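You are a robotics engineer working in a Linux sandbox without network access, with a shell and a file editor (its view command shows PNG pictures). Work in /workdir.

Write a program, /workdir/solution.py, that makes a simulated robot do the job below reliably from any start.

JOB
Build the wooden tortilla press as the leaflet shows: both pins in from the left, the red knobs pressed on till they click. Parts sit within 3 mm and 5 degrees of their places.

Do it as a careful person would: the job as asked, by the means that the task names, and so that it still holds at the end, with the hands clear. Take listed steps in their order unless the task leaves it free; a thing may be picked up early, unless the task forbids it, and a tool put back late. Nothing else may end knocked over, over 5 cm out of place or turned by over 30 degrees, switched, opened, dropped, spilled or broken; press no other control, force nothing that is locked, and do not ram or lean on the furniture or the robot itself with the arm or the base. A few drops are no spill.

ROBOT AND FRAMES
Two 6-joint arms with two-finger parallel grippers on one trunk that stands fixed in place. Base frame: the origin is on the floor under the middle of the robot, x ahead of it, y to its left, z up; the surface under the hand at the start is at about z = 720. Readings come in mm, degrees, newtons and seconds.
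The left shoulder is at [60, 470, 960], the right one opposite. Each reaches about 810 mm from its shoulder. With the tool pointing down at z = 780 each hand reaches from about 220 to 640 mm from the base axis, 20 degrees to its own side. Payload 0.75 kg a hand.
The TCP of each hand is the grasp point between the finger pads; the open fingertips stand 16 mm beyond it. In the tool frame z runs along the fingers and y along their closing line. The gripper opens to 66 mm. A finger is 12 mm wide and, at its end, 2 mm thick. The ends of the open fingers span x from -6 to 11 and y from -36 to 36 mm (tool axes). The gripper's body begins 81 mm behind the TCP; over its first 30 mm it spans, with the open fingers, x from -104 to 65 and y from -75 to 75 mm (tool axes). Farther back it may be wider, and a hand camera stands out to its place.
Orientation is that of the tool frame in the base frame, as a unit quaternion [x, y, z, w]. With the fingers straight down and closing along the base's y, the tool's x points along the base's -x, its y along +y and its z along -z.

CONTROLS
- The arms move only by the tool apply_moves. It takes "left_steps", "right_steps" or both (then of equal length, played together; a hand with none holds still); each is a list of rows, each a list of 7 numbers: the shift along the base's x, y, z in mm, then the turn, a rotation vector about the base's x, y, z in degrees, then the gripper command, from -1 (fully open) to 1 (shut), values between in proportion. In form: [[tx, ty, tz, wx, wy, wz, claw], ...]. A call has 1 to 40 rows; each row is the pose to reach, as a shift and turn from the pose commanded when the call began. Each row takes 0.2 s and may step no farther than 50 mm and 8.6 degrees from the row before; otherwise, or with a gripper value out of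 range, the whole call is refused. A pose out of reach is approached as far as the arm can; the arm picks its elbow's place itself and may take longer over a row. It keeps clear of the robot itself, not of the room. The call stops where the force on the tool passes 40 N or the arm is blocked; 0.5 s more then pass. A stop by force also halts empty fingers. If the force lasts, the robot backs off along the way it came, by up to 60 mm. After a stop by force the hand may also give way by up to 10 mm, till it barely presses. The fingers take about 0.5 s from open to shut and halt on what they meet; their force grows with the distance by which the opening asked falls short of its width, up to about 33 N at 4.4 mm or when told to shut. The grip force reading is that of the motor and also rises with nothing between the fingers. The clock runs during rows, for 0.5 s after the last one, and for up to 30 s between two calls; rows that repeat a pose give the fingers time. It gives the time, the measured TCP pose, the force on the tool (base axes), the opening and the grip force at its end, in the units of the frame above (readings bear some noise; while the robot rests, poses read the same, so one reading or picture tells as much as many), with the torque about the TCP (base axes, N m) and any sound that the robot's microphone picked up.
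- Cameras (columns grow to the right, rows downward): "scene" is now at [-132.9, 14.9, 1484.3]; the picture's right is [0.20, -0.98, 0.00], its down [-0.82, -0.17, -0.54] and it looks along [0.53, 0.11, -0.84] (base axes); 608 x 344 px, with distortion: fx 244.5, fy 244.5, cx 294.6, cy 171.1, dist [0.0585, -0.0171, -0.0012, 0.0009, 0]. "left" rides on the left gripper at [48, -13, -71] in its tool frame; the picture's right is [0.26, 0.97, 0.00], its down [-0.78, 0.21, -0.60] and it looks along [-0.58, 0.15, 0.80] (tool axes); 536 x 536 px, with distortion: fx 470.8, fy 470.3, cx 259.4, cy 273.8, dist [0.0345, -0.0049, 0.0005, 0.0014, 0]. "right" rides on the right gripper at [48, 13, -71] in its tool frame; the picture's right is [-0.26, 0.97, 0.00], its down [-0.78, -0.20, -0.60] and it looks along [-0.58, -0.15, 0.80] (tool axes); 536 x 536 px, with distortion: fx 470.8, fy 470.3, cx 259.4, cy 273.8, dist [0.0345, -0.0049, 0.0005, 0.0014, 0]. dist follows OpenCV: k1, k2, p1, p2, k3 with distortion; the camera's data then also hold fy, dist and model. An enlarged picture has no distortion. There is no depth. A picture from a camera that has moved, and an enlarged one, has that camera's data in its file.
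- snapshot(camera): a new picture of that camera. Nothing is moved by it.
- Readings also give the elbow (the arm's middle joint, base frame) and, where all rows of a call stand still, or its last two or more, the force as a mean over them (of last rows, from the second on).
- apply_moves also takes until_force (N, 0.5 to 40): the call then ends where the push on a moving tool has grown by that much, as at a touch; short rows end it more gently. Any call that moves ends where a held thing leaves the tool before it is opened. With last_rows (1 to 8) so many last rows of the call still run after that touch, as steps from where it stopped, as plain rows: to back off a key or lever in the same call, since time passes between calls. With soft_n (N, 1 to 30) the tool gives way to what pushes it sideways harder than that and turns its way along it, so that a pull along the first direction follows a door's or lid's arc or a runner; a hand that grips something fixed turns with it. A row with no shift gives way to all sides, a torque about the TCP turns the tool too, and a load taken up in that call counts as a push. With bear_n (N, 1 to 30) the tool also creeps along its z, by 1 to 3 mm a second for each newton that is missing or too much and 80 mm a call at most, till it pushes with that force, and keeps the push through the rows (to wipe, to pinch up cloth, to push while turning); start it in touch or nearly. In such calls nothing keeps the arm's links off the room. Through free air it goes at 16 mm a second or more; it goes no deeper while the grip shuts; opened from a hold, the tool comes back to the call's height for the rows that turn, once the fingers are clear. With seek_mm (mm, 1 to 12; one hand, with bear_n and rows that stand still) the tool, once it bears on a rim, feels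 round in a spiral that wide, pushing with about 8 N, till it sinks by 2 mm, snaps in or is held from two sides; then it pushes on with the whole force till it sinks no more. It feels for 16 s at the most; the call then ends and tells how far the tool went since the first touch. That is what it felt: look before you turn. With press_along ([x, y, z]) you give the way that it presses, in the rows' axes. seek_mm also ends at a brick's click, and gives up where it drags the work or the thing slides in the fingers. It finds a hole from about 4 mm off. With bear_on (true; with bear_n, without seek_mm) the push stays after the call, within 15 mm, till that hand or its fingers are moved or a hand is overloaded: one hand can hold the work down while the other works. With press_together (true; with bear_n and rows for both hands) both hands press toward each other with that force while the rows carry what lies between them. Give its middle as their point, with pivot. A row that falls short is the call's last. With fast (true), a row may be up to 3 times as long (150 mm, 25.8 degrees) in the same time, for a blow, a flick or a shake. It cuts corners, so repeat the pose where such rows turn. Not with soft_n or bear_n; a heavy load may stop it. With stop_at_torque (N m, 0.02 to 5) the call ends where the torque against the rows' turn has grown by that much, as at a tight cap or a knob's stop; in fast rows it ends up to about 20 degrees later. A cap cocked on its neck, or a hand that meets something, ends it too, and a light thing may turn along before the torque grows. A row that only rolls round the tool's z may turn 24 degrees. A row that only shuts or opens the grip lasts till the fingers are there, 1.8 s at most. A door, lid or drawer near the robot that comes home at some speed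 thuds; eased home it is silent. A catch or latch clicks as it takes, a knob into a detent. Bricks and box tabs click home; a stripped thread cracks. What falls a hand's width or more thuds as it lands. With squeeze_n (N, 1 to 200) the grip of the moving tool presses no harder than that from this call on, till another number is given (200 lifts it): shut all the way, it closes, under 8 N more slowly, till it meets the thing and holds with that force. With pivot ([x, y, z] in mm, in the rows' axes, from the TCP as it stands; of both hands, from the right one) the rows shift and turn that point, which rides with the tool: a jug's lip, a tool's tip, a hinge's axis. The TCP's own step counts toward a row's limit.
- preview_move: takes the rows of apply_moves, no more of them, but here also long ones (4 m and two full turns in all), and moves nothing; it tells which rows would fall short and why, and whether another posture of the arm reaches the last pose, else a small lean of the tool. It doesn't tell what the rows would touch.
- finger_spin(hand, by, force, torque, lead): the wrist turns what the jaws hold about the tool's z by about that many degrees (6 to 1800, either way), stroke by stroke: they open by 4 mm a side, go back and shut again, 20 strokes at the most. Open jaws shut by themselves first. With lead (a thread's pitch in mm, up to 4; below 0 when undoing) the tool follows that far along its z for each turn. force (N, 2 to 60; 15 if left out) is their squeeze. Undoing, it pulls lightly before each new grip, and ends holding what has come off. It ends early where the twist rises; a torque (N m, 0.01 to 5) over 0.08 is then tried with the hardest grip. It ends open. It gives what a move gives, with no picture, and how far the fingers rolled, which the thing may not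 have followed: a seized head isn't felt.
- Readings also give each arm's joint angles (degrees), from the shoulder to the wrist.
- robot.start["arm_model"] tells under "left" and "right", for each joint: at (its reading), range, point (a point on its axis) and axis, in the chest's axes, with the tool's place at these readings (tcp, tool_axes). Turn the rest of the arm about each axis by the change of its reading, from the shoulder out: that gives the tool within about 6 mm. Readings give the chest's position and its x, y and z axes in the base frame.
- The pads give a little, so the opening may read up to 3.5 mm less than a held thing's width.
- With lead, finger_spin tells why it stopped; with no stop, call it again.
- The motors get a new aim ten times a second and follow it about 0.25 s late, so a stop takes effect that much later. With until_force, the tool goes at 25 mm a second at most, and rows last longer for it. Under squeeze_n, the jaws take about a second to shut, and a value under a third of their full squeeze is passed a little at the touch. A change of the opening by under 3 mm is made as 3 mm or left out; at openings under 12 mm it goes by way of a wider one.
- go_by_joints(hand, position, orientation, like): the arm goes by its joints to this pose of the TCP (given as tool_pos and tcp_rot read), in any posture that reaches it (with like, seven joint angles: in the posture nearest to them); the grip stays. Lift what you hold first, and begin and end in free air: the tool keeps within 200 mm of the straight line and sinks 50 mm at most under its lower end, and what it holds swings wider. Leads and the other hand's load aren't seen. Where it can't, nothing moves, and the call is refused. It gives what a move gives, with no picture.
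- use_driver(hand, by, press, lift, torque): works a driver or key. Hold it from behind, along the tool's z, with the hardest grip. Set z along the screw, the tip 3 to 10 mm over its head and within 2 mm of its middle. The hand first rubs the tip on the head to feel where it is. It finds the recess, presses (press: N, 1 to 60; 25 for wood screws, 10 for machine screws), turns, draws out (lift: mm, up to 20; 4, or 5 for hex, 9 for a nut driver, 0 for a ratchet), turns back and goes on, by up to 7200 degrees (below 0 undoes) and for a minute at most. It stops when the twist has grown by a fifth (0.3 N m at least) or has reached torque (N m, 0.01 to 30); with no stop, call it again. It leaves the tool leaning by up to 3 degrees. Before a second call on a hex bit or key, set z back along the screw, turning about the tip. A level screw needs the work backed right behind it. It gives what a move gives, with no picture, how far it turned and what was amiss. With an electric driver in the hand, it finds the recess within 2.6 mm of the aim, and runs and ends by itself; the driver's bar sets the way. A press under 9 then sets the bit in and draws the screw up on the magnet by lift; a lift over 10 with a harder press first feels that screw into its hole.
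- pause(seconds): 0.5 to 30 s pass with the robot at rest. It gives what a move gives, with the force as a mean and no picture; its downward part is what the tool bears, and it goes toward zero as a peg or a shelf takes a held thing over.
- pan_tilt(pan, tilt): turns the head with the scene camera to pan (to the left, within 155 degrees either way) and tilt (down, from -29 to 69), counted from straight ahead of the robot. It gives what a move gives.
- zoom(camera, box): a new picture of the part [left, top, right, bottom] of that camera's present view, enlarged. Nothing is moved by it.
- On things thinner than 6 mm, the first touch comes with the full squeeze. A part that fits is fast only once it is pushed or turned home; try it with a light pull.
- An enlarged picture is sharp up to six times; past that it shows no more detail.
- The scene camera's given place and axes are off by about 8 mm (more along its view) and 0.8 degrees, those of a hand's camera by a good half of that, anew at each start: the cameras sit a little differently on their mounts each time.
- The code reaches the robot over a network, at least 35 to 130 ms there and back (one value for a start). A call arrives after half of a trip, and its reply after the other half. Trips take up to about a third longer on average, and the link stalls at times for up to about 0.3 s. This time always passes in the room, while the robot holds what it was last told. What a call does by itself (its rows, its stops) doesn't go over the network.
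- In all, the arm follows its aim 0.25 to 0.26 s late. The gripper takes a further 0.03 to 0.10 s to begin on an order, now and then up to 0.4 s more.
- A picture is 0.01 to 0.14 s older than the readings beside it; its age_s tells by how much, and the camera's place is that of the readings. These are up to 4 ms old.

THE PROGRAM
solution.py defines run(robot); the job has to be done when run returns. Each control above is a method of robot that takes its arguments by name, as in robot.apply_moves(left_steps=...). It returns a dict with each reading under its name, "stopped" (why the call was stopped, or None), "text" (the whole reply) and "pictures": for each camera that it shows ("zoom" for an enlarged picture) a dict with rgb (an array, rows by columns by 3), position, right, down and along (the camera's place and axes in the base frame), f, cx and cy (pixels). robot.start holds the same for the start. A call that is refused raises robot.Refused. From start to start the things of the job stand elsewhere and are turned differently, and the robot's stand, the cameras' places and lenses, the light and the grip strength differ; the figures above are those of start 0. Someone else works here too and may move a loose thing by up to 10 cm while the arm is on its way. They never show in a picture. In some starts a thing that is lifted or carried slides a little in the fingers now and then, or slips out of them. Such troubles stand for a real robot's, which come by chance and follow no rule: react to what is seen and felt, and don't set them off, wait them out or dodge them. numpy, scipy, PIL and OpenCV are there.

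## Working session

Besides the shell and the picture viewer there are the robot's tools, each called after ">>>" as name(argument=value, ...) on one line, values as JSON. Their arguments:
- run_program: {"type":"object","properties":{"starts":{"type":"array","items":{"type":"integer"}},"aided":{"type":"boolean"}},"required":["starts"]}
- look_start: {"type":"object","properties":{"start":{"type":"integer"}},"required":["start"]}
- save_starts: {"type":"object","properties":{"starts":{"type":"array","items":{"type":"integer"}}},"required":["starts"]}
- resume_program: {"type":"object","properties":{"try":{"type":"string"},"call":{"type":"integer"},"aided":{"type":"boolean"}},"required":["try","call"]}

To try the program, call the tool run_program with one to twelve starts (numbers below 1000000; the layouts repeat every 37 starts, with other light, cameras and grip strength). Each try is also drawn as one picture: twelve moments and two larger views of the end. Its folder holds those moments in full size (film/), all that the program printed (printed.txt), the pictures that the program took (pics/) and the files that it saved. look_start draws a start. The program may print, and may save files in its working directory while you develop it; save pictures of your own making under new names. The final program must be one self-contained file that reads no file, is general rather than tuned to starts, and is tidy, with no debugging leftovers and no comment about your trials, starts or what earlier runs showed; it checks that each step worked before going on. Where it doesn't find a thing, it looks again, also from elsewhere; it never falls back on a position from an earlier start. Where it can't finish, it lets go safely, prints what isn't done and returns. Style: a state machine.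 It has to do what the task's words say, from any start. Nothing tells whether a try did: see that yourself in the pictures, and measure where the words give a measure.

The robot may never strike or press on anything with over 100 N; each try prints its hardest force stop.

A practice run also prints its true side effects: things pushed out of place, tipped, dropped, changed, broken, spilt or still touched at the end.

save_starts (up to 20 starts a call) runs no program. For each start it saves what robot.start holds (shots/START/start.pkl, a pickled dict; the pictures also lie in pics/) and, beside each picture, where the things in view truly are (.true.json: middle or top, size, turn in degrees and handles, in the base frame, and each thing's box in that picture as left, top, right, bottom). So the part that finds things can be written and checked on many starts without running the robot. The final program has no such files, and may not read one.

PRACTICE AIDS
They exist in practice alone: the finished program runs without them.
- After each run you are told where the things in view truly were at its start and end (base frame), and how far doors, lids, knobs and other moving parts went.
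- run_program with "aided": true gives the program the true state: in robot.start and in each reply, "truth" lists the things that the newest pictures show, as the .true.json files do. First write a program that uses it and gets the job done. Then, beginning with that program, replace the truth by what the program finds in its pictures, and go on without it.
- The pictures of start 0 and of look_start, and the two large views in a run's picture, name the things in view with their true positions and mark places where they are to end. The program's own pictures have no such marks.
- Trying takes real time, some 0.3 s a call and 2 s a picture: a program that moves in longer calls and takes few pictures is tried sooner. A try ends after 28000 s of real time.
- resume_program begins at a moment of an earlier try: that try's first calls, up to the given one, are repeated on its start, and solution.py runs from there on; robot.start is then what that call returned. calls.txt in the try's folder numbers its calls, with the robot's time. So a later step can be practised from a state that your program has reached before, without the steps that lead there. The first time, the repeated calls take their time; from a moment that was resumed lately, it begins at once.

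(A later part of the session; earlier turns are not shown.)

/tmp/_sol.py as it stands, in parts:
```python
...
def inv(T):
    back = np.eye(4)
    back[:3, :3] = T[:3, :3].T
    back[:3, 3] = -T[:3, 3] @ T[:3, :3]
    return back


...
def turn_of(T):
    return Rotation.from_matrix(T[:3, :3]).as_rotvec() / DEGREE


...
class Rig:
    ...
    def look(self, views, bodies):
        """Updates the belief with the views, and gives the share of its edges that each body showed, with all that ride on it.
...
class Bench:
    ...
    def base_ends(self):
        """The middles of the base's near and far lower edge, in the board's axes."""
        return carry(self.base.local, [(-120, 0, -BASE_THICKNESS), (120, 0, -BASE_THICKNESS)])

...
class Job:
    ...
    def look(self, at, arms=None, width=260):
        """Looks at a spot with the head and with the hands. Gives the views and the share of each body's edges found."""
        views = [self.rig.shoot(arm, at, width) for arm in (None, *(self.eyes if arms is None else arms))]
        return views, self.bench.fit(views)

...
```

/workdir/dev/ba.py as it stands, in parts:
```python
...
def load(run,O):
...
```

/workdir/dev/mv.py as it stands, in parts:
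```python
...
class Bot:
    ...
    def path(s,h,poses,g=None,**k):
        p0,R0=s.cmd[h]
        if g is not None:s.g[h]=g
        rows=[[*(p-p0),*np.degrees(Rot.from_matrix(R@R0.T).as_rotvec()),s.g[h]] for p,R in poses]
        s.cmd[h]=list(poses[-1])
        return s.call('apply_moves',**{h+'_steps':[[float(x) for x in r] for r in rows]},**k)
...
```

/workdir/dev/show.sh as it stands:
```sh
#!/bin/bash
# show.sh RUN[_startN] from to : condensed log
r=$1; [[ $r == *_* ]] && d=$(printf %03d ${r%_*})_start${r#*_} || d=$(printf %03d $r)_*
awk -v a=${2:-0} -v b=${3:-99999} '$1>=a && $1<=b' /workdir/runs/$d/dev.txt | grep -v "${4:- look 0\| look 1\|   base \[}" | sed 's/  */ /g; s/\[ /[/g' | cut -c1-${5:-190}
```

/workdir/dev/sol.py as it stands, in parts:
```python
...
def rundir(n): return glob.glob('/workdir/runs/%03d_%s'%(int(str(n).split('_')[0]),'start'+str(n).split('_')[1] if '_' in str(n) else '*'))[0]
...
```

```bash
cd /workdir; cat dev/ret.py; python3 dev/ret.py 032 37 9 42 39 19 2>&1 | cut -c1-1500
```

```text
import sys,re,glob
r=sys.argv[1]
for s in sys.argv[2:]:
    L=open('/workdir/runs/%s_start%s/dev.txt'%(r,s)).read().split('\n')
    i=[k for k,l in enumerate(L) if '===== return_base' in l]
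    if not i: continue
    out=[];last=None
    for l in L[i[0]:]:
        if '===== return_base' in l: out.append('\n  #%s@%s'%(l.split()[-3],l.split()[0]))
        elif 'STOP' in l: out.append('STOP')
        elif 'TROUBLE' in l: out.append('T:'+l.split('TROUBLE')[1][:40])
        elif m:=re.search(r'ends (\[\[.*\]\])',l):
            e=eval(m.group(1)); cur=((e[0][0]+e[1][0])/2,e[0][1],e[1][1],e[0][2],e[1][2])
            if last is None or max(abs(a-b) for a,b in zip(cur[:3],last[:3]))>0.7: out.append('%.0f(%.1f,%.1f)'%cur[:3]+('z%.0f'%cur[4] if 1.5<cur[4]<15 else '')); last=cur
    print(s,' '.join(out).replace('\n ',''))
37  #1@682 -212(-3.0,-2.7)z12 -182(-12.3,-0.6)z14 -148(-14.9,1.7)  #2@717 -110(-14.6,5.9)z8 -91(-12.9,7.9) -71(-12.3,11.1) -58(-8.3,5.4) -50(-1.3,-7.0)  #3@753 -51(-1.2,-7.3) -46(-1.1,-8.0) -39(-2.2,-7.9) -34(-4.6,-6.6)  #4@794 -34(-1.5,6.2)  #5@813 -33(-1.3,2.7) -33(-1.1,0.8)  #6@840 -27(-1.2,0.8)  #7@870 -27(-0.8,-0.1)  #8@907 -27(-1.1,-0.8) -22(-0.1,-0.7) -17(0.6,-0.4) -10(0.5,0.4) -5(0.8,0.8) 1(0.8,0.7)  #9@954
9  #1@594 -208(-7.2,-3.2)z12 -184(-13.1,2.9) -151(-13.6,3.0)  #2@625 -109(-13.6,-1.8)z9 -89(-17.6,5.7) -70(-15.1,8.3) -55(-12.8,10.4) -45(-10.3,9.4) -40(-7.2,3.8) -35(-3.8,-1.6) -30(-0.6,-6.0)  #3@689 -30(0.3,-2.4) -31(0.7,-0.8)  #4@731  #5@749  #6@766  #7@783  #8@799  #9@818  #10@838  #11@856  #12@873  #13@893 -22(0.2,0.1) -17(-0.6,-0.1) -10(-0.8,-0.3) -4(-0.7,-0.3) 1(0.3,-0.8)  #14@939
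42  #1@639 -164(0.8,-6.1) -150(12.2,0.4)  #2@669 -112(11.0,1.5)z8 -89(20.6,-1.7)z6 -70(21.4,-4.3) -55(19.9,-3.6) -45(19.3,-1.1) -38(20.7,-1.5) -34(21.1,-0.9) -28(21.0,-0.1) -21(20.5,-0.6)  #3@730  #4@754 -21(21.3,-0.6)  #5@776  #6@794 -18(19.7,-0.6)  #7@821 -20(11.5,-1.2) -22(5.1,-0.9) -23(0.3,-1.0)  #8@854 -17(-0.7,-0.4) -10(-0.7,0.5) -4(-0.5,0.6) 1(0.2,0.4)  #9@894
39  #1@584 -161(2.5,-3.0) -149(13.6,3.5)  #2@611 -110(11.0,-1.0)z8 -91(19.3,-5.3)z7 -69(19.5,-3.4) -54(19.1,-1.4) -45(19.3,-2.4) -38(19.4,-3.6) -33(20.3,-3.0) -28(19.8,-1.0) -25(22.0,-2.5)  #3@672 -22(21.3,-2.7)  #4@697 -22(21.7,-0.6)  #5@740 -22(22.6,-0.7)  #6@761  #7@783 -21(23.4,-0.6)  #8@805 -21(24.3,-0.6)  #9@834 -21(25.2,-0.6)  #10@859  #11@882 -21(26.4,-0.7)  #12@907  #13@930 -21(27.4,-0.8)  #14@958 -17(26.7,-1.3)  #15@981 -17(27.6,-1.4)  #16@1012  #17@1038 -17(28.6,-1.6)  #18@1068 -16(29.4,-1.7)  #19@1100 -16(30.4,-1.7)  #20@1128 -16(31.4,-1.8)  #21@1155 -16(32.2,-1.8)  #22@1184  #23@1208 -16(33.1,-1.9)  #24@1236 -16(34.0,-2.0)
19  #1@627 -157(-1.9,-0.9) -149(-3.4,-1.2)  #2@653 -107(-14.8,6.5)z8 -89(-19.1,6.4)z6 -69(-20.6,8.0) -54(-21.1,6.7) -44(-18.9,3.6) -38(-20.4,4.1) -33(-20.3,3.4) -30(-19.7,5.0) -25(-20.1,9.0) -21(-21.3,11.9)  #3@711 -21(-21.9,12.7) -18(-21.7,12.7)  #4@746 -18(-27.0,4.4) -18(-28.6,1.6) -18(-29.6,1.6)  #5@787  #6@809 -18(-30.4,1.8)  #7@830  #8@851 -18(-31.1,1.9)  #9@872 -18(-32.1,1.9)z2  #10@895  #11@924 -18(-32.9,1.9) -18(-33.6,2.0)  #12@952 -13(-36.4,3.1)  #13@976 -13(-37.2,2.9)  #14@1010 -13(-38.0,3.1)  #15@1035 -13(-38.7,3.2)  #16@1061  #17@1085 -13(-39.5,3.2)  #18@1111 -13(-40.2,3.5)  #19@1134  #20@1159 -13(-41.2,3.3)  #21@1183  #22@1215 -13(-42.2,3.5)  #23@1239  #24@1263 -13(-43.0,3.6)
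```

```bash
cd /workdir; dev/show.sh 32_39 672 790 " look 0\| look 1" 170 | sed 's/ base \[.*ends/ ends/'
```

```text
 672 1085 ===== return_base lever knob 3 cpu 255
 672 1085 placed right hinge block [100.9 -32.4 -0.2] [-0.8 -0.9 0.3] misfit [-0.2 1.6 1.3]
 672 1085 placed left hinge block [99.7 31. 0.7] [-0.8 -0.8 0.8] misfit [0.7 0.7 1.4]
 672 1085 placed right lever post [-99.8 -27.8 0.5] [-0.4 -0.2 -0.6] misfit [0.5 0.5 0.8]
 672 1085 placed left lever post [-100.1 27.2 1.1] [1.2 -0.3 -0.2] misfit [1.1 0. 1.2]
 672 1085 placed lid [14.5 -1.9 0.3] [-0.1 0. 0.9] misfit [0.1 1.2 0.9]
 672 1085 placed hinge pin [99.2 44.1 27.7] [-0.1 0. 0.1] misfit [1.6 0.6 0.1]
 672 1085 placed hinge knob [99.6 -43.2 27.1] [0.6 0. 2.9] misfit [0.2 0.8 3. ]
 672 1085 placed pressure bar [-9.2 -2.8 46.2] [-0.5 0.3 0.8] misfit [0.7 1.5 1. ]
 672 1085 placed lever [-0. -2.1 64.6] [0. 0.1 -0.7] misfit [-0.4 0.8 0.7]
 672 1085 placed lever pin [-100.5 42.5 64.7] [0.1 0. -0. ] misfit [-0. 0.6 0.1]
 672 1085 placed lever knob [-100.4 -43.1 63.8] [0.2 -0. 0.6] misfit [-1.6 0.8 0.6]
 672 1085 truth-belief base [-3.9 4.8 -0.4] block [-4.3 5.4 -0.5] block [-4.2 5.3 -2. ] post [-4.2 3.7 0.1] post [-3.9 4.9 -1. ] lid [-4.5 4.8 -0.5] pin [-4.2 5.3 -1.7] k
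 673 1091 travel l [327.3 469.5 979.6] miss 5.7 1.6 q [-1. -16. 120. 0. 77. 2.]
 674 1097 travel r [327.3 -470.6 977.9] miss 3.9 0.8 q [1. -16. 120. -1. 75. 0.]
 675 1097 ends [[-144.4, 22.3, 9.2], [94.1, -2.9, 0.5]]
 677 1114 travel l [396. 58.4 792.2] miss 4.2 0.7 q [60. 36. 116. -131. 37. -68.]
 679 1132 travel r [378.2 -101.7 790.3] miss 5.2 0.7 q [63. 30. 116. -88. 30. -115.]
 682 1132 ends [[-144.3, 22.3, 9.2], [94.2, -2.9, 0.5]]
 684 1136 settle l 1 calls miss [-0.2 -0.5 0.4] ang 0.4 F [-6.5 11. 8.8]
 686 1140 settle r 1 calls miss [0.8 -0.8 0.3] ang 0.3 F [-3.9 -7.7 2.4]
 689 1140 ends [[-144.3, 22.3, 9.2], [94.3, -2.9, 0.5]]
 690 1143 press 1 calls l miss [-0.5 -1.7 0.6] F [-7.3 10.2 8.2] r miss [-0.1 0.3 0.8] F [-6. -9.5 7. ]
 694 1148 press 4 calls l miss [-0.4 -0.1 0.2] F [-8.6 9.1 7.5] r miss [0.2 -1.8 -0.1] F [-1.9 8.6 -6. ]
 695 1148 ends [[-141.7, 21.3, 9.2], [97.0, -2.7, 0.4]]
 697 1154 ===== return_base lever knob 4 cpu 268
 697 1154 placed right hinge block [100.9 -32.3 -0.3] [-0.7 -0.9 0.5] misfit [-0.3 1.5 1.2]
 697 1154 placed left hinge block [99.6 31. 0.6] [-0.7 -0.9 0.6] misfit [0.6 0.7 1.3]
 697 1154 placed right lever post [-99.8 -27.9 0.6] [-0.4 -0.3 -0.7] misfit [0.6 0.6 0.8]
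 697 1154 placed left lever post [-100.2 27.2 1. ] [1.2 -0.3 -0.1] misfit [1. 0.1 1.2]
 697 1154 placed lid [14.2 -1.9 0.3] [-0. 0. 1.] misfit [0.1 1.5 1. ]
 697 1154 placed hinge pin [99.1 44.2 27.7] [-0.1 0. 0.1] misfit [1.7 0.5 0.1]
 697 1154 placed hinge knob [99.5 -43.2 27. ] [0.8 0. 2.9] misfit [0.1 0.9 3. ]
 697 1154 placed pressure bar [-9.3 -2.9 46.2] [-0.1 0.3 0.9] misfit [0.7 1.7 1. ]
 697 1154 placed lever [-0.2 -2.4 64.6] [0. 0.1 -0.9] misfit [-0.4 0.8 0.9]
 697 1154 placed lever pin [-100.7 42.7 64.7] [-0. 0. 0.] misfit [0.2 0.5 0. ]
 697 1154 placed lever knob [-100.5 -43.1 63.8] [0.3 -0. 0.7] misfit [-1.4 0.9 0.8]
 697 1154 truth-belief base [-3.5 4. -0.7] block [-4. 5.2 -0.8] block [-3.7 5.2 -2.2] post [-3.8 3.1 -0.4] post [-3.3 4.2 -1.1] lid [-3.8 3.9 -0.9] pin [-3.7 5.1 -2.1] kn
 699 1166 travel l [325.1 469.9 977.7] miss 4.3 0.4 q [-1. -16. 120. 0. 78. 1.]
 701 1178 travel r [325.9 -471.4 977. ] miss 3.6 0.6 q [0. -16. 120. -1. 75. -0.]
 702 1178 ends [[-141.3, 21.4, 8.9], [97.4, -2.5, 0.4]]
 703 1187 travel r [561.5 -135.8 785.5] miss 7.3 0.8 q [23. 47. 79. 59. 40. -6.]
 705 1187 ends [[-141.2, 21.4, 8.9], [97.4, -2.5, 0.4]]
 708 1192 settle r 2 calls miss [0.2 -0.1 0.6] ang 0.3 F [-9. -2.7 -1. ]
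 710 1192 ends [[-141.3, 21.5, 9.0], [97.4, -2.5, 0.5]]
 711 1195 press 1 calls r miss [0.7 0.8 0.5] F [-15.7 -7. 6.8]
 712 1196 press 1 calls r miss [1.2 0.4 0.2] F [-13.4 -9.1 7. ]
 714 1196 ends [[-141.5, 21.6, 9.3], [97.1, -2.6, 0.7]]
 719 1203 press 5 calls r miss [-0.1 0.3 -0.4] F [-15.4 -15.8 6.6]
 721 1203 ends [[-141.3, 21.7, 9.5], [97.5, -0.6, 0.9]]
 728 1213 press 7 calls r miss [1.4 0.3 0.5] F [-9. -12.6 7.3]
 730 1213 ends [[-141.0, 22.1, 9.2], [97.8, -0.5, 0.7]]
 737 1223 press 7 calls r miss [0.8 0.5 -0. ] F [-19.5 -16.8 7.8]
 739 1223 ends [[-141.0, 22.4, 9.3], [97.7, -0.8, 0.8]]
 740 1226 ===== return_base lever knob 5 cpu 276
 740 1226 placed right hinge block [100.2 -31.9 0.1] [-0.3 -0.8 0.6] misfit [0.1 0.5 1. ]
 740 1226 placed left hinge block [99.4 31. 0.4] [-0.7 -0.5 0.2] misfit [0.4 0.8 0.9]
 740 1226 placed right lever post [-99.9 -28. 0.7] [-0.3 -0.3 -0.7] misfit [0.7 0.6 0.8]
 740 1226 placed left lever post [-100.4 27.3 1.1] [1.2 -0.3 -0.1] misfit [1.1 0.3 1.3]
 740 1226 placed lid [14.1 -1.9 0.3] [-0. -0. 1.1] misfit [0.1 1.2 1.1]
 740 1226 placed hinge pin [98.9 44.1 27.8] [-0.1 0. 0.1] misfit [1.6 0.6 0.1]
 740 1226 placed hinge knob [98.9 -43.2 27.3] [1. 0.2 2.8] misfit [0.1 0.6 3. ]
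 740 1226 placed pressure bar [-9.1 -2.9 46. ] [0. 0.3 1. ] misfit [0.4 2. 1. ]
 740 1226 placed lever [-0.4 -2.9 64.6] [0. 0.1 -1.4] misfit [-0.5 0.8 1.4]
 740 1226 placed lever pin [-100.8 42.7 64.8] [0. -0. -0.] misfit [0.2 0.5 0. ]
 740 1226 placed lever knob [-100.6 -43.3 63.8] [0.5 -0. 0.9] misfit [-1.3 1. 1. ]
 740 1226 truth-belief base [-3.3 3.9 -0.9] block [-3.4 5.2 -1.5] block [-3.3 5.5 -2.1] post [-3.5 3.4 -1.6] post [-3.8 4.3 -1.4] lid [-3.5 4.5 -1.1] pin [-3.3 5.5 -2.4] 
 741 1231 travel r [326.8 -469.1 979.6] miss 5.8 1.5 q [1. -17. 120. -0. 74. -0.]
 742 1231 ends [[-140.9, 22.6, 9.2], [97.8, -0.7, 0.7]]
 743 1239 travel r [564.4 -134.2 789. ] miss 3.8 0.6 q [23. 47. 79. 59. 40. -5.]
 745 1239 ends [[-140.8, 22.6, 9.1], [97.9, -0.6, 0.6]]
 746 1243 settle r 0 calls miss [0.5 1.1 0.4] ang 0.3 F [-14.5 -7.6 6.7]
 748 1243 ends [[-140.8, 22.6, 9.1], [97.9, -0.5, 0.6]]
 749 1245 press 1 calls r miss [0.3 0.7 0.1] F [-16.2 -7.4 6.3]
 750 1246 press 1 calls r miss [0.6 -0.5 -0.3] F [-9.8 -9.2 7.3]
 752 1246 ends [[-140.9, 22.6, 9.2], [97.9, -0.6, 0.8]]
 758 1255 press 6 calls r miss [1.2 0.3 0.1] F [-17.7 -15.3 4.6]
 760 1255 ends [[-141.0, 22.9, 9.5], [97.7, -0.6, 0.9]]
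 761 1258 ===== return_base lever knob 6 cpu 282
 761 1258 placed right hinge block [99.9 -31.6 0.1] [0.2 -0.7 0.8] misfit [0.1 0.1 1.1]
 761 1258 placed left hinge block [99.3 31. 0.3] [-0.6 -0.3 0.1] misfit [0.2 0.9 0.6]
 761 1258 placed right lever post [-100.1 -28. 0.8] [-0.2 -0.3 -0.8] misfit [0.8 0.6 0.9]
 761 1258 placed left lever post [-100.5 27.4 1.3] [0.9 -0.3 -0. ] misfit [1.3 0.5 1. ]
 761 1258 placed lid [14. -1.9 0.4] [-0. -0.1 1. ] misfit [0.2 1.2 1. ]
 761 1258 placed hinge pin [98.9 44.1 27.8] [-0.1 0. 0. ] misfit [1.6 0.6 0.1]
 761 1258 placed hinge knob [98.7 -43.2 27.4] [1.1 0.5 2.7] misfit [0.1 0.5 2.9]
 761 1258 placed pressure bar [-9.1 -2.9 45.8] [0. 0.3 1. ] misfit [0.3 2.1 1. ]
 761 1258 placed lever [-0.4 -3. 64.6] [0. 0.2 -1.5] misfit [-0.6 0.8 1.5]
 761 1258 placed lever pin [-100.9 42.7 64.9] [0. -0. -0.] misfit [0.2 0.6 0.1]
 761 1258 placed lever knob [-100.7 -43.3 63.7] [0.6 -0. 1. ] misfit [-1.2 1.1 1.2]
 761 1258 truth-belief base [-3.3 4.5 -0.9] block [-3.1 4.8 -1.6] block [-3.2 5.3 -2. ] post [-3.3 3. -1.8] post [-3.7 3.5 -1.5] lid [-3.4 4.2 -1.2] pin [-3.2 5.2 -2.4] k
 762 1263 travel r [327.2 -469.2 979.2] miss 5.4 1.2 q [1. -16. 120. -0. 75. 0.]
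 763 1263 ends [[-140.9, 22.9, 9.4], [97.8, -0.6, 0.8]]
 764 1271 travel r [563.2 -132.7 787.4] miss 5.4 0.5 q [23. 48. 79. 60. 40. -6.]
 766 1271 ends [[-140.9, 22.9, 9.2], [97.8, -0.6, 0.7]]
 767 1274 settle r 0 calls miss [-0.1 1.2 0.5] ang 0.4 F [-13.6 -7.2 6.8]
 769 1274 ends [[-140.8, 23.0, 9.2], [97.9, -0.5, 0.6]]
 770 1276 press 1 calls r miss [-0. 0.6 0.4] F [-15.7 -7. 6.4]
 771 1277 press 1 calls r miss [0.2 -0.1 -0.1] F [-13.5 -9.2 7.4]
 773 1277 ends [[-140.9, 22.9, 9.3], [97.8, -0.6, 0.8]]
 780 1287 press 7 calls r miss [-0.2 0.5 -0.5] F [2.5 -8.9 4.5]
 782 1287 ends [[-140.9, 23.3, 9.3], [97.8, -0.5, 0.8]]
 783 1290 ===== return_base lever knob 7 cpu 287
 783 1290 placed right hinge block [99.8 -31.5 0.2] [0.6 -0.7 0.9] misfit [0.2 0.2 1.3]
 783 1290 placed left hinge block [99.2 31. 0.2] [-0.5 -0.2 0. ] misfit [0.2 1. 0.6]
 783 1290 placed right lever post [-100.2 -28. 0.8] [-0.1 -0.3 -0.9] misfit [0.8 0.5 0.9]
 783 1290 placed left lever post [-100.6 27.2 1.4] [0. -0.3 0.3] misfit [1.4 0.6 0.4]
 783 1290 placed lid [14. -1.9 0.4] [-0. -0.1 1. ] misfit [0.2 1.1 1. ]
 783 1290 placed hinge pin [98.8 44.1 27.8] [-0. 0. 0.] misfit [1.6 0.6 0.1]
 783 1290 placed hinge knob [98.6 -43.2 27.5] [1.2 0.8 2.6] misfit [0. 0.5 2.9]
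 783 1290 placed pressure bar [-9.1 -3. 45.8] [0.1 0.3 1. ] misfit [0.2 2.2 1. ]
 783 1290 placed lever [-0.4 -3. 64.6] [0. 0.2 -1.5] misfit [-0.7 0.6 1.5]
 783 1290 placed lever pin [-100.9 42.8 65. ] [0.1 0. -0. ] misfit [0.3 0.6 0.1]
 783 1290 placed lever knob [-100.7 -43.3 63.8] [0.7 -0. 1.1] misfit [-1.2 1.1 1.4]
 783 1290 truth-belief base [-3.5 4. -0.8] block [-3.1 4.3 -1.5] block [-3.4 4.9 -1.8] post [-3.4 3.4 -1.6] post [-3.9 3.5 -1.5] lid [-3.6 3.7 -1. ] pin [-3.3 4.9 -2.2] k
 784 1295 travel r [327.4 -471. 980. ] miss 6.2 1.5 q [0. -17. 120. -0. 74. -0.]
 785 1295 ends [[-140.7, 23.4, 9.2], [97.9, -0.6, 0.7]]
 786 1304 travel r [563.3 -131.9 786.1] miss 6.4 0.6 q [23. 48. 78. 59. 40. -5.]
 788 1304 ends [[-140.7, 23.4, 9.1], [97.9, -0.6, 0.6]]
 789 1307 settle r 0 calls miss [0.1 -0.4 -0.6] ang 0.2 F [-8.7 -4.1 6.6]
```

```bash
cd /workdir; dev/show.sh 32_19 660 750 " look 0\| look 1\| placed " 130 | sed 's/ base \[.*ends/ ends/'; cat > dev/t_board.py <<'EOF'
import sol,sys; sys.modules['sol']=sol
from sol import *
np.set_printoptions(precision=1)
d=rundir(sys.argv[1])
for f in sorted(glob.glob(d+'/st/look*')):
    n=int(f[-12:-8])
    if not int(sys.argv[2])<=n<=int(sys.argv[3]): continue
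    job,views,bodies,a,k,truth=pickle.load(open(f,'rb'))
    th=truth['things'] if isinstance(truth,dict) else truth
    sh=job.rig.look(views,bodies)
    B=job.bench.board.pose
    print(n,'board',B[:3,3],'%.2f'%turn_of(B)[2],'ends',job.bench.base_ends.ravel(),'%.2f %.2f'%(sh.get(job.bench.board,0),sh.get(job.base,0)),[(t['centre'],t['yaw']) for t in th if t['name'] in('press base','tortilla press board')])
EOF
cd dev; python3 t_board.py 32_19 660 750
```

```text
 661 1048 ends [[-226.8, -14.8, 7.8], [12.2, 6.6, 7.6]]
 662 1052 settle l 0 calls miss [-1. -0.8 -0.4] ang 0.4 F [-5.9 6.3 8.6]
 663 1054 settle r 0 calls miss [1.2 0.4 0.5] ang 0.4 F [-4.3 -5.7 8.5]
 666 1054 ends [[-226.9, -15.2, 8.0], [12.1, 6.5, 7.5]]
 668 1057 press 2 calls l miss [-0.2 -1. 0.1] F [-3.7 3. -8.9] r miss [-0.7 1.3 0.5] F [-6.6 -5.5 6.3]
 671 1062 press 3 calls l miss [0.2 1.4 -1.3] F [-11.7 9.2 12.6] r miss [-2. 0.7 -0.4] F [-6.7 -5.9 6.5]
 672 1062 ends [[-207.9, -19.1, 7.4], [30.7, 6.4, 6.2]]
 675 1068 press 3 calls l miss [-0.2 2.7 -4.2] F [-16.1 9.5 13.9] r miss [-3.4 2.1 0.5] F [-6. -5.5 5.9]
 676 1068 ends [[-187.6, -20.6, 10.4], [50.5, 8.0, -0.4]]
 681 1077 press 5 calls l miss [-0.3 2.3 -3. ] F [-1.9 -0.7 -0.2] r miss [-3.3 2.2 0.6] F [-5.6 -3.9 5.4]
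 682 1077 ends [[-172.7, -21.1, 9.2], [65.5, 6.7, -0.5]]
 685 1082 press 3 calls l miss [-0.8 -0.5 0.1] F [-8.9 3.7 3.1] r miss [-1.7 1.4 0.6] F [-7.6 -4.4 6.2]
 686 1082 ends [[-163.8, -18.9, 8.8], [75.0, 3.6, -0.2]]
 689 1086 press 3 calls l miss [0.2 -0.6 0.5] F [-3.7 1. -6.4] r miss [-0.8 0.5 1. ] F [-7.2 -5.2 1.1]
 690 1086 ends [[-157.0, -20.4, 8.2], [81.6, 4.1, -0.4]]
 693 1090 press 3 calls l miss [-0.3 -0.5 0.2] F [-6.3 3.5 -7.1] r miss [-1.6 1. 0.5] F [-5.6 -3. -4.7]
 694 1090 ends [[-152.0, -20.3, 8.0], [86.7, 3.4, -0.3]]
 699 1098 press 5 calls l miss [-6. -1.9 -1.8] F [-1.9 1.3 -6.4] r miss [-0.6 1.2 1. ] F [-11.4 -9.1 2.1]
 700 1098 ends [[-148.8, -19.7, 7.9], [89.8, 5.0, -0.3]]
 704 1103 press 4 calls l miss [-2.7 -0.7 -0.4] F [-7.9 4.8 5.9] r miss [-1.3 1.9 1.2] F [-1.8 0.4 -5.8]
 705 1103 ends [[-143.6, -20.1, 7.7], [94.5, 9.0, -0.4]]
 708 1108 press 3 calls l miss [-2.3 -1.6 0.5] F [-8.6 4.9 6.4] r miss [-0.1 1.4 2.1] F [-4.9 -2.5 -4.3]
 709 1108 ends [[-140.1, -21.3, 8.2], [97.4, 11.9, -0.0]]
 711 1113 ===== return_base lever knob 3 cpu 285
 711 1113 truth-belief base [0.1 -1.7 1.6] block [-1.3 -1.3 1.8] block [-0.4 -1.1 0.7] post [0.4 -1.6 1.2] post [0.3 -1.5 -0.2] li
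 712 1120 travel l [325.7 469.6 974.3] miss 1.7 0.6 q [-0. -16. 120. 2. 75. -1.]
 713 1126 travel r [327.4 -470.6 978.6] miss 4.6 0.9 q [1. -16. 119. -4. 77. 2.]
 714 1126 ends [[-140.0, -21.9, 9.5], [97.3, 12.7, 0.9]]
 716 1143 travel l [376.5 69. 789.9] miss 4.5 0.8 q [65. 33. 109. -79. 34. -121.]
 718 1160 travel r [399.3 -88.8 791.3] miss 3.5 0.6 q [59. 34. 121. -143. 38. -62.]
 721 1160 ends [[-139.6, -21.9, 9.5], [97.7, 12.8, 0.9]]
 723 1164 settle l 1 calls miss [-0.1 -0.3 0.3] ang 0.6 F [-4.9 7.2 0.3]
 730 1174 settle r 6 calls miss [0.5 0.9 1.5] ang 0.6 F [-1. -2.3 -10. ]
 733 1174 ends [[-139.5, -22.1, 9.5], [97.8, 12.6, 1.0]]
 735 1177 press 2 calls l miss [-0.3 -0.8 0. ] F [-5.9 10. 5.1] r miss [-0.3 0.2 -0.8] F [-7.6 -7.9 7.9]
 743 1187 press 8 calls l miss [0.5 1. -0.6] F [-8.9 1.3 6.3] r miss [-0.9 -1.2 -0.7] F [-5. -4.7 6.6]
 744 1187 ends [[-136.5, -21.7, 9.5], [100.9, 12.7, 1.0]]
 746 1192 ===== return_base lever knob 4 cpu 297
 746 1192 truth-belief base [0.3 -2.3 0.4] block [-1.2 -1.4 1. ] block [0. -1.1 -0.3] post [-0.4 -2. -1. ] post [-0.3 -1.9 -1.4] l
 748 1204 travel l [326.4 468.4 978.7] miss 5.1 1.2 q [-0. -16. 120. 2. 75. -0.]
 750 1216 travel r [327.9 -467.7 977.5] miss 4.2 1.0 q [1. -15. 119. -3. 76. 2.]
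661 board [536.4  11.6 728.1] 0.02 ends [-226.7  -14.7    7.7   12.3    6.6    7.7] 0.85 0.85 [([428.0, 5.0, 751.0], -85.0), ([535.0, 10.0, 733.0], -90.0)]
661 board [536.4  11.6 728.1] 0.03 ends [-226.8  -14.8    7.8   12.2    6.6    7.6] 0.86 0.85 [([428.0, 5.0, 751.0], -85.0), ([535.0, 10.0, 733.0], -90.0)]
666 board [536.5  11.6 728.1] 0.02 ends [-226.9  -15.2    8.    12.1    6.5    7.5] 0.89 0.89 [([428.0, 5.0, 751.0], -85.0), ([535.0, 10.0, 733.0], -90.0)]
672 board [536.3  11.4 728.1] -0.04 ends [-207.9  -19.1    7.4   30.7    6.4    6.2] 0.89 0.88 [([446.0, 3.0, 751.0], -84.0), ([536.0, 10.0, 733.0], -90.0)]
676 board [536.5  11.6 728.1] -0.03 ends [-187.6  -20.6   10.4   50.5    8.    -0.4] 0.90 0.89 [([467.0, 3.0, 749.0], -83.0), ([536.0, 10.0, 733.0], -90.0)]
682 board [536.5  11.4 728.1] -0.04 ends [-172.7  -21.1    9.2   65.5    6.7   -0.5] 0.89 0.88 [([482.0, 2.0, 749.0], -83.0), ([536.0, 10.0, 733.0], -90.0)]
686 board [536.7  11.4 728.1] -0.04 ends [-163.8  -18.9    8.8   75.     3.6   -0.2] 0.90 0.89 [([492.0, 1.0, 748.0], -85.0), ([536.0, 10.0, 733.0], -90.0)]
690 board [536.7  11.4 728.1] -0.02 ends [-157.   -20.4    8.2   81.6    4.1   -0.4] 0.89 0.88 [([498.0, 1.0, 748.0], -84.0), ([536.0, 10.0, 733.0], -90.0)]
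694 board [536.8  11.3 728.1] -0.01 ends [-152.   -20.3    8.    86.7    3.4   -0.3] 0.90 0.89 [([503.0, 1.0, 748.0], -84.0), ([536.0, 10.0, 733.0], -90.0)]
700 board [536.8  11.4 728.1] -0.04 ends [-148.8  -19.7    7.9   89.8    5.    -0.3] 0.90 0.89 [([506.0, 2.0, 748.0], -84.0), ([536.0, 10.0, 733.0], -90.0)]
705 board [537.   11.6 728.1] -0.02 ends [-143.6  -20.1    7.7   94.5    9.    -0.4] 0.90 0.90 [([511.0, 4.0, 748.0], -83.0), ([536.0, 10.0, 733.0], -90.0)]
709 board [536.9  11.4 728.1] 0.05 ends [-140.1  -21.3    8.2   97.4   11.9   -0. ] 0.89 0.89 [([515.0, 5.0, 748.0], -82.0), ([536.0, 10.0, 733.0], -90.0)]
714 board [537.   11.6 728.1] -0.01 ends [-140.   -21.9    9.5   97.3   12.7    0.9] 0.88 0.87 []
721 board [536.9  11.7 728.2] -0.03 ends [-139.6  -21.9    9.5   97.7   12.8    0.9] 0.90 0.90 [([516.0, 5.0, 748.0], -82.0), ([536.0, 10.0, 733.0], -90.0)]
733 board [536.9  11.7 728.2] -0.03 ends [-139.5  -22.1    9.5   97.8   12.6    1. ] 0.92 0.92 [([516.0, 5.0, 748.0], -82.0), ([536.0, 10.0, 733.0], -90.0)]
744 board [537.1  11.7 728.2] -0.01 ends [-136.5  -21.7    9.5  100.9   12.7    1. ] 0.89 0.88 [([520.0, 5.0, 748.0], -82.0), ([537.0, 10.0, 733.0], -90.0)]
```

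```bash
cd /workdir; cat > dev/t_drift.py <<'EOF'
import sol,sys; sys.modules['sol']=sol
from sol import *
np.set_printoptions(precision=1)
for d in sorted(glob.glob('/workdir/runs/%s_*'%sys.argv[1])):
    sts=sorted(glob.glob(d+'/st/state*')); out=[]; first=None
    pick=[[f for f in sts if 'draw_base' in f][0]]+[f for f in sts if 'next_step' in f][:1]+[f for f in sts if 'return_base' in f][:2]+[f for f in sts if 'return_base' in f][-1:]+[f for f in sts if 'report' in f]
    for f in pick:
        job=pickle.load(open(f,'rb')); E=inv(job.rig.eye.pose)
        if first is None: first=inv(E@job.bench.board.pose)
        D=first@E@job.bench.board.pose
        out.append('%s %s %.1f'%(os.path.basename(f)[10:13],D[:2,3],turn_of(D)[2]))
    print(d.split('_')[-1],' | '.join(out),'| base',job.base.local[:3,3],'%.1f'%turn_of(job.base.local)[2])
EOF
cd dev; python3 t_drift.py 032; cd ..; python3 dev/ret.py 032 11 8 13 14 17
```

```text
start11 dra [0. 0.] 0.0 | nex [0.1 0. ] 0.0 | ret [ 0.3 -0. ] 0.0 | ret [ 0.6 -0.1] 0.1 | ret [2.3 0.6] 0.0 | rep [2.5 0.4] 0.1 | base [ 0.6  0.2 27.9] -0.1
start13 dra [0. 0.] -0.0 | nex [ 0.1 -0. ] 0.0 | ret [ 0.2 -0.1] 0.0 | ret [ 0.8 -0.2] 0.1 | ret [ 2.  -0.2] 0.1 | rep [ 2.1 -0.3] 0.1 | base [ 0.5  0.9 28. ] -0.1
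start14 dra [0. 0.] 0.0 | nex [ 0. -0.] 0.0 | ret [ 0.1 -0.1] 0.0 | ret [ 0.2 -0.5] 0.1 | ret [2.  1.7] 0.1 | rep [2.2 1.6] 0.1 | base [ 0.5 -0.5 28. ] 0.0
start17 dra [0. 0.] 0.0 | nex [0.1 0. ] -0.0 | ret [ 0.4 -0.1] 0.0 | ret [ 0.9 -0.2] 0.1 | ret [ 1.8 -0.3] 0.0 | rep [ 1.9 -0.4] 0.1 | base [ 0.8  1.  28.1] 0.0
start19 dra [ 0. -0.] -0.0 | nex [ 0.1 -0. ] 0.0 | ret [ 0.2 -0.1] 0.0 | ret [ 0.7 -0.1] -0.0 | ret [ 3.2 -6. ] -0.0 | rep [ 3.3 -6.3] -0.0 | base [-11.6 -19.6  31.9] 11.3
start37 dra [0. 0.] 0.0 | nex [ 0.1 -0. ] 0.0 | ret [ 0.2 -0.1] 0.0 | ret [ 0.7 -0.2] 0.1 | ret [ 1.9 -0.7] 0.1 | rep [ 1.9 -0.7] 0.1 | base [ 0.9  0.9 27.8] -0.0
start39 dra [0. 0.] -0.0 | nex [-0. -0.] 0.0 | ret [ 0.2 -0.1] 0.0 | ret [ 0.1 -5.2] 0.3 | ret [2.3 5.1] 0.1 | rep [2.4 5.5] 0.1 | base [-15.5  15.9  32.6] -8.7
start41 dra [0. 0.] -0.0 | nex [0. 0.] -0.0 | base [-201.3    2.1   29.8] 0.7
start42 dra [0. 0.] -0.0 | nex [ 0.  -0.1] 0.0 | ret [ 0.2 -0.2] 0.0 | ret [ 0.1 -4. ] 0.4 | ret [ 2.3 -0.2] 0.1 | rep [ 2.4 -0.2] 0.0 | base [ 0.8  0.3 28.1] 0.0
start49 dra [0. 0.] 0.0 | nex [-0. -0.] 0.0 | base [-156.    -0.5   33.1] -1.0
start8 dra [0. 0.] -0.0 | nex [ 0.1 -0. ] 0.0 | ret [ 0.2 -0.2] 0.0 | ret [ 0.7 -0.2] -0.0 | ret [ 2.2 -0.2] 0.1 | rep [ 2.2 -0.4] 0.1 | base [ 0.6  0.2 28.3] 0.1
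start9 dra [0. 0.] -0.0 | nex [ 0.  -0.1] 0.0 | ret [ 0.1 -0.1] 0.0 | ret [ 0.6 -0.5] 0.2 | ret [ 0.6 -0.3] 0.1 | rep [ 0.6 -0.3] 0.1 | base [ 0.9 -0.2 28.1] -0.2
11  #1@697 -210(3.8,3.7)z12 -181(-5.0,8.1)z15 -150(-13.0,10.0)  #2@731 -111(-13.3,10.2)z8 -90(-12.3,12.1) -70(-10.9,14.2) -56(-8.9,12.0) -49(-2.9,1.7)  #3@771 -44(-3.5,2.3) -38(-4.7,4.4) -33(-4.4,4.7)  #4@816 -33(-4.5,3.9) -32(-5.8,-3.3)  #5@844 -32(-5.7,-1.8) -32(-5.3,-0.6)  #6@874 -29(-2.2,-0.3) -27(1.2,-1.0)  #7@912 -28(1.2,-1.1) -28(1.0,-0.4) -29(0.9,0.4)  #8@986  #9@1006 -23(0.7,0.4) -17(0.9,-0.0) -10(0.8,0.0) -4(0.6,-0.0) 1(0.4,-0.1)  #10@1049
8  #1@701 -203(-5.6,-9.2)z13 -185(1.9,-3.6)z15 -148(13.8,-1.3)  #2@743 -110(13.4,5.6)z8 -90(19.0,-3.3) -70(17.2,-5.8) -55(15.5,-6.8) -45(15.7,-8.6) -38(15.7,-10.4)  #3@797 -36(13.5,-2.5)z2  #4@816 -35(13.5,-2.5)z2 -28(13.1,-2.9) -23(13.0,-4.4)  #5@855 -24(13.6,-3.2) -23(14.3,-0.4) -23(15.2,-0.4)z2  #6@900 -23(15.3,-0.3) -17(14.6,-0.6)  #7@930 -19(7.1,-1.0) -20(4.4,-1.2) -21(0.3,-1.3)  #8@964 -17(-0.7,-0.9) -10(-0.9,0.3) -4(-0.6,0.3) 0(-0.2,0.3)  #9@1010
13  #1@656 -214(-9.4,-4.0)z12 -180(-17.9,-4.2) -148(-16.4,-0.6)  #2@693 -108(-16.1,3.6)z8 -90(-15.8,5.6) -70(-13.5,7.6) -60(-5.8,-3.6)  #3@727 -61(-5.7,-3.5) -55(-7.9,-1.3) -45(-10.6,2.4) -38(-11.7,4.7) -32(-11.5,5.4) -28(-11.2,5.8) -22(-11.3,6.8)  #4@781 -23(-15.7,0.2)  #5@819 -17(-16.1,1.0)  #6@851 -20(-7.3,1.2) -22(1.0,1.4)  #7@877 -18(1.0,0.8) -10(0.9,1.0) -5(0.9,0.8) 1(1.0,0.6)  #8@916
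14  #1@649 -212(-3.1,-3.6)z12 -184(9.0,2.4)z15 -146(19.1,3.9)  #2@681 -111(16.2,6.6)z8 -90(19.6,-0.0) -70(17.8,-2.2) -55(17.8,-5.0) -45(17.1,-6.2) -38(16.8,-7.1) -34(16.5,-8.2) -27(16.1,-9.0) -22(14.6,-6.5)  #3@746 -22(17.4,-0.8) -22(18.3,-0.9)  #4@783  #5@805  #6@831 -22(19.2,-1.0) -22(20.4,-0.9)  #7@866  #8@889 -22(21.3,-0.9)  #9@921  #10@949 -23(22.2,-0.8)z2  #11@980 -23(23.1,-0.8)z2  #12@1009 -23(23.9,-0.7)z2 -22(24.0,-0.8)z2 -17(21.7,-1.0)  #13@1037 -18(15.8,-1.1) -21(6.6,-1.1) -23(0.2,-1.3)  #14@1066 -17(-0.1,-1.5) -11(-0.8,-0.9) -4(-0.7,-0.8) -0(-0.6,-0.7)  #15@1109
17  #1@639 -209(-5.7,-4.6)z12 -183(-14.0,0.7)z14 -150(-15.1,7.0)  #2@668 -109(-14.1,9.0)z8 -91(-12.0,11.6) -71(-9.7,12.9) -60(0.7,1.2)  #3@704 -55(-1.1,4.8) -45(-2.8,7.6) -38(-3.1,9.2) -33(-3.3,9.5)  #4@750 -31(-2.9,2.4)  #5@770  #6@793 -31(-3.0,1.4)  #7@818 -30(-3.2,0.6)  #8@835 -28(-3.1,0.1) -22(-2.5,-0.0)  #9@861 -22(0.7,1.1)  #10@892 -17(0.6,0.8) -10(0.6,1.1) -5(0.7,1.0) 1(0.6,1.1)  #11@932
```

```bash
cd /workdir; for s in 49 41; do echo == $s; grep "=====\|TROUBLE\|placed\|stopped" runs/032_start$s/dev.txt | tail -24 | cut -c1-150; done
```

```text
== 49
 578   951   TROUBLE the pin does not go in
 580   957 ===== next_step lever pin 1 cpu 233
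 580   957   placed lever [ 2.3  3.3 64.3] [-0.3  0.1 -0.4] misfit [-0.6  0.1  0.5]
 580   957 ===== mate lever pin 3 cpu 233
 625  1023 ===== next_step lever pin 2 cpu 251
 625  1023   placed lever pin [-99.3  43.6  64.2] [-0.1 -0.   0. ] misfit [1.1 0.5 0.1]
 625  1023 ===== pick lever knob 1 cpu 251
 635  1051 ===== mate lever knob 1 cpu 257
 681  1109 ===== next_step lever knob 1 cpu 275
 681  1109   placed lever knob [-100.3  -47.4   64.1] [ 0.8  0.  -0.4] misfit [-0.5  0.2  0.8]
 681  1109 ===== push_home lever pin 1 cpu 275
 694  1132 ===== next_step lever pin 3 cpu 282
 694  1132   placed lever knob [-100.2  -46.9   64.4] [ 0.2  0.  -0.1] misfit [-0.9  0.6  0.2]
 694  1132 ===== push_home lever pin 2 cpu 282
 708  1151 ===== next_step lever pin 4 cpu 288
 708  1151   placed lever knob [-100.3  -46.8   64.1] [ 0.2 -0.   0.5] misfit [-1.2  0.8  0.5]
 708  1151 ===== push_home lever pin 3 cpu 288
 720  1168 ===== next_step lever pin 5 cpu 294
 720  1168   placed lever knob [-100.5  -46.9   64.1] [0.7 0.  1.1] misfit [-1.6  0.9  1.3]
 720  1168 ===== push_home lever pin 4 cpu 294
 733  1185 ===== next_step lever pin 6 cpu 299
 733  1185   placed lever knob [-100.8  -47.8   63.9] [ 1.2 -0.   1.7] misfit [-1.5  0.9  2.1]
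 733  1185 ===== push_home lever pin 5 cpu 299
 733  1185 stopped by request
== 41
 481   724   placed lever [ 0.4 -1.  64.8] [-0.1  0.   0.1] misfit [0.  1.1 0.1]
 481   724 ===== pick lever pin 1 cpu 182
 494   757 ===== mate lever pin 1 cpu 189
 513   790 ===== mate lever pin 2 cpu 200
 563   859 ===== next_step lever pin 1 cpu 217
 563   859   placed lever pin [-100.2   43.5   64.5] [-0.1 -0.   0.2] misfit [1.  0.5 0.2]
 563   859 ===== pick lever knob 1 cpu 217
 579   902 ===== mate lever knob 1 cpu 231
 631   964 ===== next_step lever knob 1 cpu 247
 631   964   placed lever knob [-99.6 -47.7  64.6] [1.1 0.  0.2] misfit [-0.3  0.2  1.1]
 631   964 ===== push_home lever pin 1 cpu 247
 644   986 ===== next_step lever pin 2 cpu 254
 644   986   placed lever knob [-99.4 -47.   64.7] [0.3 0.  0.2] misfit [-0.8  0.5  0.4]
 644   986 ===== push_home lever pin 2 cpu 254
 656  1004 ===== next_step lever pin 3 cpu 262
 656  1004   placed lever knob [-99.5 -47.   64.4] [0.4 0.  0.2] misfit [-1.1  0.7  0.5]
 656  1004 ===== push_home lever pin 3 cpu 262
 668  1020 ===== next_step lever pin 4 cpu 268
 668  1020   placed lever knob [-99.9 -48.   64. ] [0.9 0.  0.3] misfit [-1.4  0.8  1. ]
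 668  1020 ===== push_home lever pin 4 cpu 268
 679  1036 ===== next_step lever pin 5 cpu 274
 679  1036   placed lever knob [-100.1  -47.9   64.1] [0.8 0.  0.5] misfit [-1.5  1.   0.9]
 679  1036 ===== push_home lever pin 5 cpu 274
 679  1036 stopped by request
```

```bash
cd /workdir; for s in 9 37; do echo == $s; tail -34 runs/032_start$s/dev.txt | grep -v "travel" | sed 's/  */ /g; s/\[ /[/g' | cut -c1-170; done; ls runs/032_start9/ov | tail -2
```

```text
== 9
 937 1522 look 0937_193 board 0.90 base 0.89 lid 0.92 lever 0.83 knob 0.80 knob 0.55 post 0.96 post 0.93 block 0.95 block 0.99 bar 0.98 pin 0.85 pin 0.54 | l 0.0/0.0 r 0.
 937 1522 base [1. -0.2 28. ] [-0.1 -0.2 -0.3] ends [[-118.9, 0.3, -0.5], [121.1, -0.8, 0.5]]
 939 1527 ===== return_base lever knob 14 cpu 333
 939 1527 placed right hinge block [100.1 -31.3 -0.6] [0.7 -0.6 -0.2] misfit [-0.6 0.5 1. ]
 939 1527 placed left hinge block [99.8 30.5 -0.5] [-1. -0.4 -1.3] misfit [-0.5 1.2 1.7]
 939 1527 placed right lever post [-104.2 -27.6 5.9] [-0.6 -0.7 -0.9] misfit [5.9 4. 1.3]
 939 1527 placed left lever post [-105.2 26.6 7.3] [0.3 -0.8 0.6] misfit [7.3 5.1 1. ]
 939 1527 placed lid [13.5 0.3 0.3] [-0. 0.1 -0.2] misfit [0.9 2. 0.2]
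 939 1527 placed hinge pin [99.1 43.5 27.5] [0.1 -0. -0.1] misfit [1. 0.7 0.2]
 939 1527 placed hinge knob [98.9 -43.3 26.8] [0.2 1.8 3. ] misfit [-0.5 0.5 3. ]
 939 1527 placed pressure bar [-7.5 0.9 42.4] [-0.4 2. -0.2] misfit [-3.1 4.1 2.1]
 939 1527 placed lever [-0.3 0.8 64.5] [-0.1 0. 0.8] misfit [-6.3 4.3 0.8]
 939 1527 placed lever pin [-104.2 43.4 68.4] [-0.1 -0. 0.1] misfit [1. 0.5 0.2]
 939 1527 placed lever knob [-101.7 -43.2 65.4] [1.6 0. 1.7] misfit [-0.6 3.8 2.4]
 939 1527 truth-belief base [-0.2 5.3 2.6] block [0.2 6.2 3.4] block [-0.5 6.9 3.3] post [4.6 3.9 -3.3] post [4.9 5.2 -4.6] lid [0. 5.1 3. ] pin [-0.4 7.2 2.5] knob [0.1 
 945 1560 look 0945_194 board 0.91 base 0.90 lid 0.92 lever 0.83 knob 0.81 knob 0.85 post 0.93 post 0.94 block 0.92 block 0.97 bar 0.99 pin 0.85 pin 0.71 | l 0.0/0.0 r 0.
 945 1560 base [0.9 -0.2 28.1] [-0.1 -0.3 -0.2] ends [[-119.0, 0.3, -0.4], [121.0, -0.7, 0.7]]
 945 1560 ===== report lever knob 1 cpu 334
 945 1560 placed right hinge block [100.1 -31.3 -0.6] [0.6 -0.6 -0.2] misfit [-0.6 0.5 0.9]
 945 1560 placed left hinge block [99.8 30.6 -0.4] [-1.1 -0.4 -1.3] misfit [-0.5 1.2 1.8]
 945 1560 placed right lever post [-104.2 -27.6 5.9] [-0.4 -0.6 -0.8] misfit [5.9 4. 1.1]
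 945 1560 placed left lever post [-105.2 26.6 7.4] [0.3 -0.8 0.6] misfit [7.4 5.1 1. ]
 945 1560 placed lid [13.7 0.3 0.3] [-0. 0.1 -0.1] misfit [0.9 1.9 0.1]
 945 1560 placed hinge pin [99.1 43.5 27.5] [0.1 0. -0. ] misfit [1. 0.6 0.1]
 945 1560 placed hinge knob [99. -43.2 26.9] [0.2 1.8 3.1] misfit [-0.5 0.5 3.1]
 945 1560 placed pressure bar [-7.5 0.8 42.4] [-0.4 2. -0.2] misfit [-3.1 4. 2. ]
 945 1560 placed lever [-0.5 0.8 64.5] [-0.1 0. 0.7] misfit [-6.3 4. 0.7]
 945 1560 placed lever pin [-104. 43.7 68.5] [0. 0. -0.1] misfit [1.2 0.6 0.1]
 945 1560 placed lever knob [-101.8 -42.9 65.4] [1.7 0. 1.5] misfit [-0.6 3.9 2.3]
 945 1560 truth-belief block [0.3 6.1 3.2] block [-0.4 6.9 3.1] post [4.7 4. -3.4] post [5. 5.2 -4.7] lid [-0. 5.1 2.9] pin [-0.3 7.1 2.3] knob [0.1 6.3 2.8] bar [-3.8 5.
 946 1560 look 0946_195 board 0.92 base 0.91 lid 0.91 lever 0.85 knob 0.87 knob 0.87 post 0.92 post 0.98 block 0.90 block 0.96 bar 0.98 pin 0.88 pin 0.77 | l 0.0/0.0 r 0.
 946 1560 base [0.9 -0.1 28.1] [-0.1 -0.2 -0.2] ends [[-119.0, 0.3, -0.5], [121.0, -0.7, 0.6]]
== 37
 952 1620 look 0952_169 board 0.91 base 0.90 lid 0.90 lever 0.92 knob 0.85 knob 0.94 post 0.92 post 0.94 block 0.95 block 0.89 bar 0.95 pin 0.83 pin 0.76 | l 0.0/0.0 r 0.
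 952 1620 base [0.7 0.8 27.8] [0. -0.1 -0. ] ends [[-119.2, 0.8, -0.5], [120.8, 0.7, 0.1]]
 954 1626 ===== return_base lever knob 9 cpu 331
 954 1626 placed right hinge block [100.9 -30.9 -0.5] [1.1 -1.2 0.8] misfit [-0.5 1.5 1.8]
 954 1626 placed left hinge block [100.6 31.1 -0.3] [0.1 -1.1 -0.1] misfit [-0.3 1. 1.1]
 954 1626 placed right lever post [-100.5 -27.5 0.9] [-0. -0.2 -0.9] misfit [0.9 0.4 0.9]
 954 1626 placed left lever post [-101.9 27. 3. ] [0. -0.4 0. ] misfit [3. 1.8 0.4]
 954 1626 placed lid [14. -0.1 0.1] [0.1 -0.1 -0.2] misfit [0.5 2.1 0.2]
 954 1626 placed hinge pin [99.3 42.4 27.3] [-0. 0. 0.] misfit [-0.1 0.6 0. ]
 954 1626 placed hinge knob [99.4 -43.5 26.7] [0.4 -0.1 1.3] misfit [-1.3 0.7 1.3]
 954 1626 placed pressure bar [-8.2 0.3 44.7] [0.8 0.3 0.2] misfit [-0.6 3. 0.9]
 954 1626 placed lever [0.7 -1.5 64.6] [0.2 0.2 -0.9] misfit [-1.6 1.2 0.9]
 954 1626 placed lever pin [-101.1 42.5 65.5] [0.1 0. -0. ] misfit [-0. 0.6 0.1]
 954 1626 placed lever knob [-100.5 -43.5 64.5] [0.9 0.1 0.7] misfit [-1.2 1.1 1.1]
 954 1626 truth-belief base [-2.4 4.4 2.2] block [-2.8 5.4 2.6] block [-3.1 5.1 2.5] post [-1.7 3.9 1.3] post [-0.6 3.4 -0.7] lid [-2.6 4.5 2.7] pin [-2.8 7.7 1.9] knob [
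 959 1652 look 0959_170 board 0.92 base 0.91 lid 0.94 lever 0.92 knob 0.93 knob 0.95 post 0.90 post 0.82 block 0.95 block 0.92 bar 0.97 pin 0.82 pin 0.80 | l 0.0/0.0 r 0.
 959 1652 base [0.9 0.9 27.8] [-0. -0.2 -0. ] ends [[-119.0, 0.9, -0.5], [121.0, 0.8, 0.1]]
 959 1652 ===== report lever knob 1 cpu 331
 959 1652 placed right hinge block [100.9 -30.9 -0.5] [1. -1.2 0.7] misfit [-0.5 1.4 1.7]
 959 1652 placed left hinge block [100.6 31.1 -0.2] [0.1 -1.1 -0.1] misfit [-0.2 1. 1.1]
 959 1652 placed right lever post [-100.5 -27.4 1. ] [-0.2 -0.2 -0.9] misfit [1. 0.4 1. ]
 959 1652 placed left lever post [-101.9 27. 3.1] [0.1 -0.4 0. ] misfit [3.1 1.8 0.4]
 959 1652 placed lid [14.1 -0.1 0.1] [0.1 -0.1 -0.2] misfit [0.5 2. 0.2]
 959 1652 placed hinge pin [99.4 42.4 27.4] [-0. 0. 0.] misfit [-0.1 0.6 0. ]
 959 1652 placed hinge knob [99.5 -43.5 26.7] [0.4 -0.1 1.3] misfit [-1.3 0.7 1.3]
 959 1652 placed pressure bar [-8.2 0.3 44.6] [0.8 0.3 0.2] misfit [-0.6 2.8 0.9]
 959 1652 placed lever [0.7 -1.5 64.6] [0.2 0.1 -0.9] misfit [-1.6 1.3 0.9]
 959 1652 placed lever pin [-101.1 42.5 65.5] [-0. -0. 0.1] misfit [-0. 0.6 0.1]
 959 1652 placed lever knob [-100.3 -43.5 64.6] [0.8 0.1 0.9] misfit [-1.2 1.1 1.2]
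 959 1652 truth-belief block [-3. 5.3 2.6] block [-3.2 5. 2.4] post [-1.8 3.8 1.3] post [-0.7 3.5 -0.7] lid [-2.8 4.5 2.7] pin [-3.1 7.6 1.9] knob [-2.9 5. 2.5] bar [-5.4
 960 1652 look 0960_171 board 0.93 base 0.92 lid 0.96 lever 0.92 knob 0.93 knob 0.90 post 0.78 post 0.95 block 0.99 block 0.91 bar 0.98 pin 0.82 pin 0.84 | l 0.0/0.0 r 0.
 960 1652 base [0.9 0.8 27.8] [-0. -0.1 -0. ] ends [[-119.1, 0.9, -0.5], [120.9, 0.8, 0.1]]
0945_194.jpg
0946_195.jpg
```

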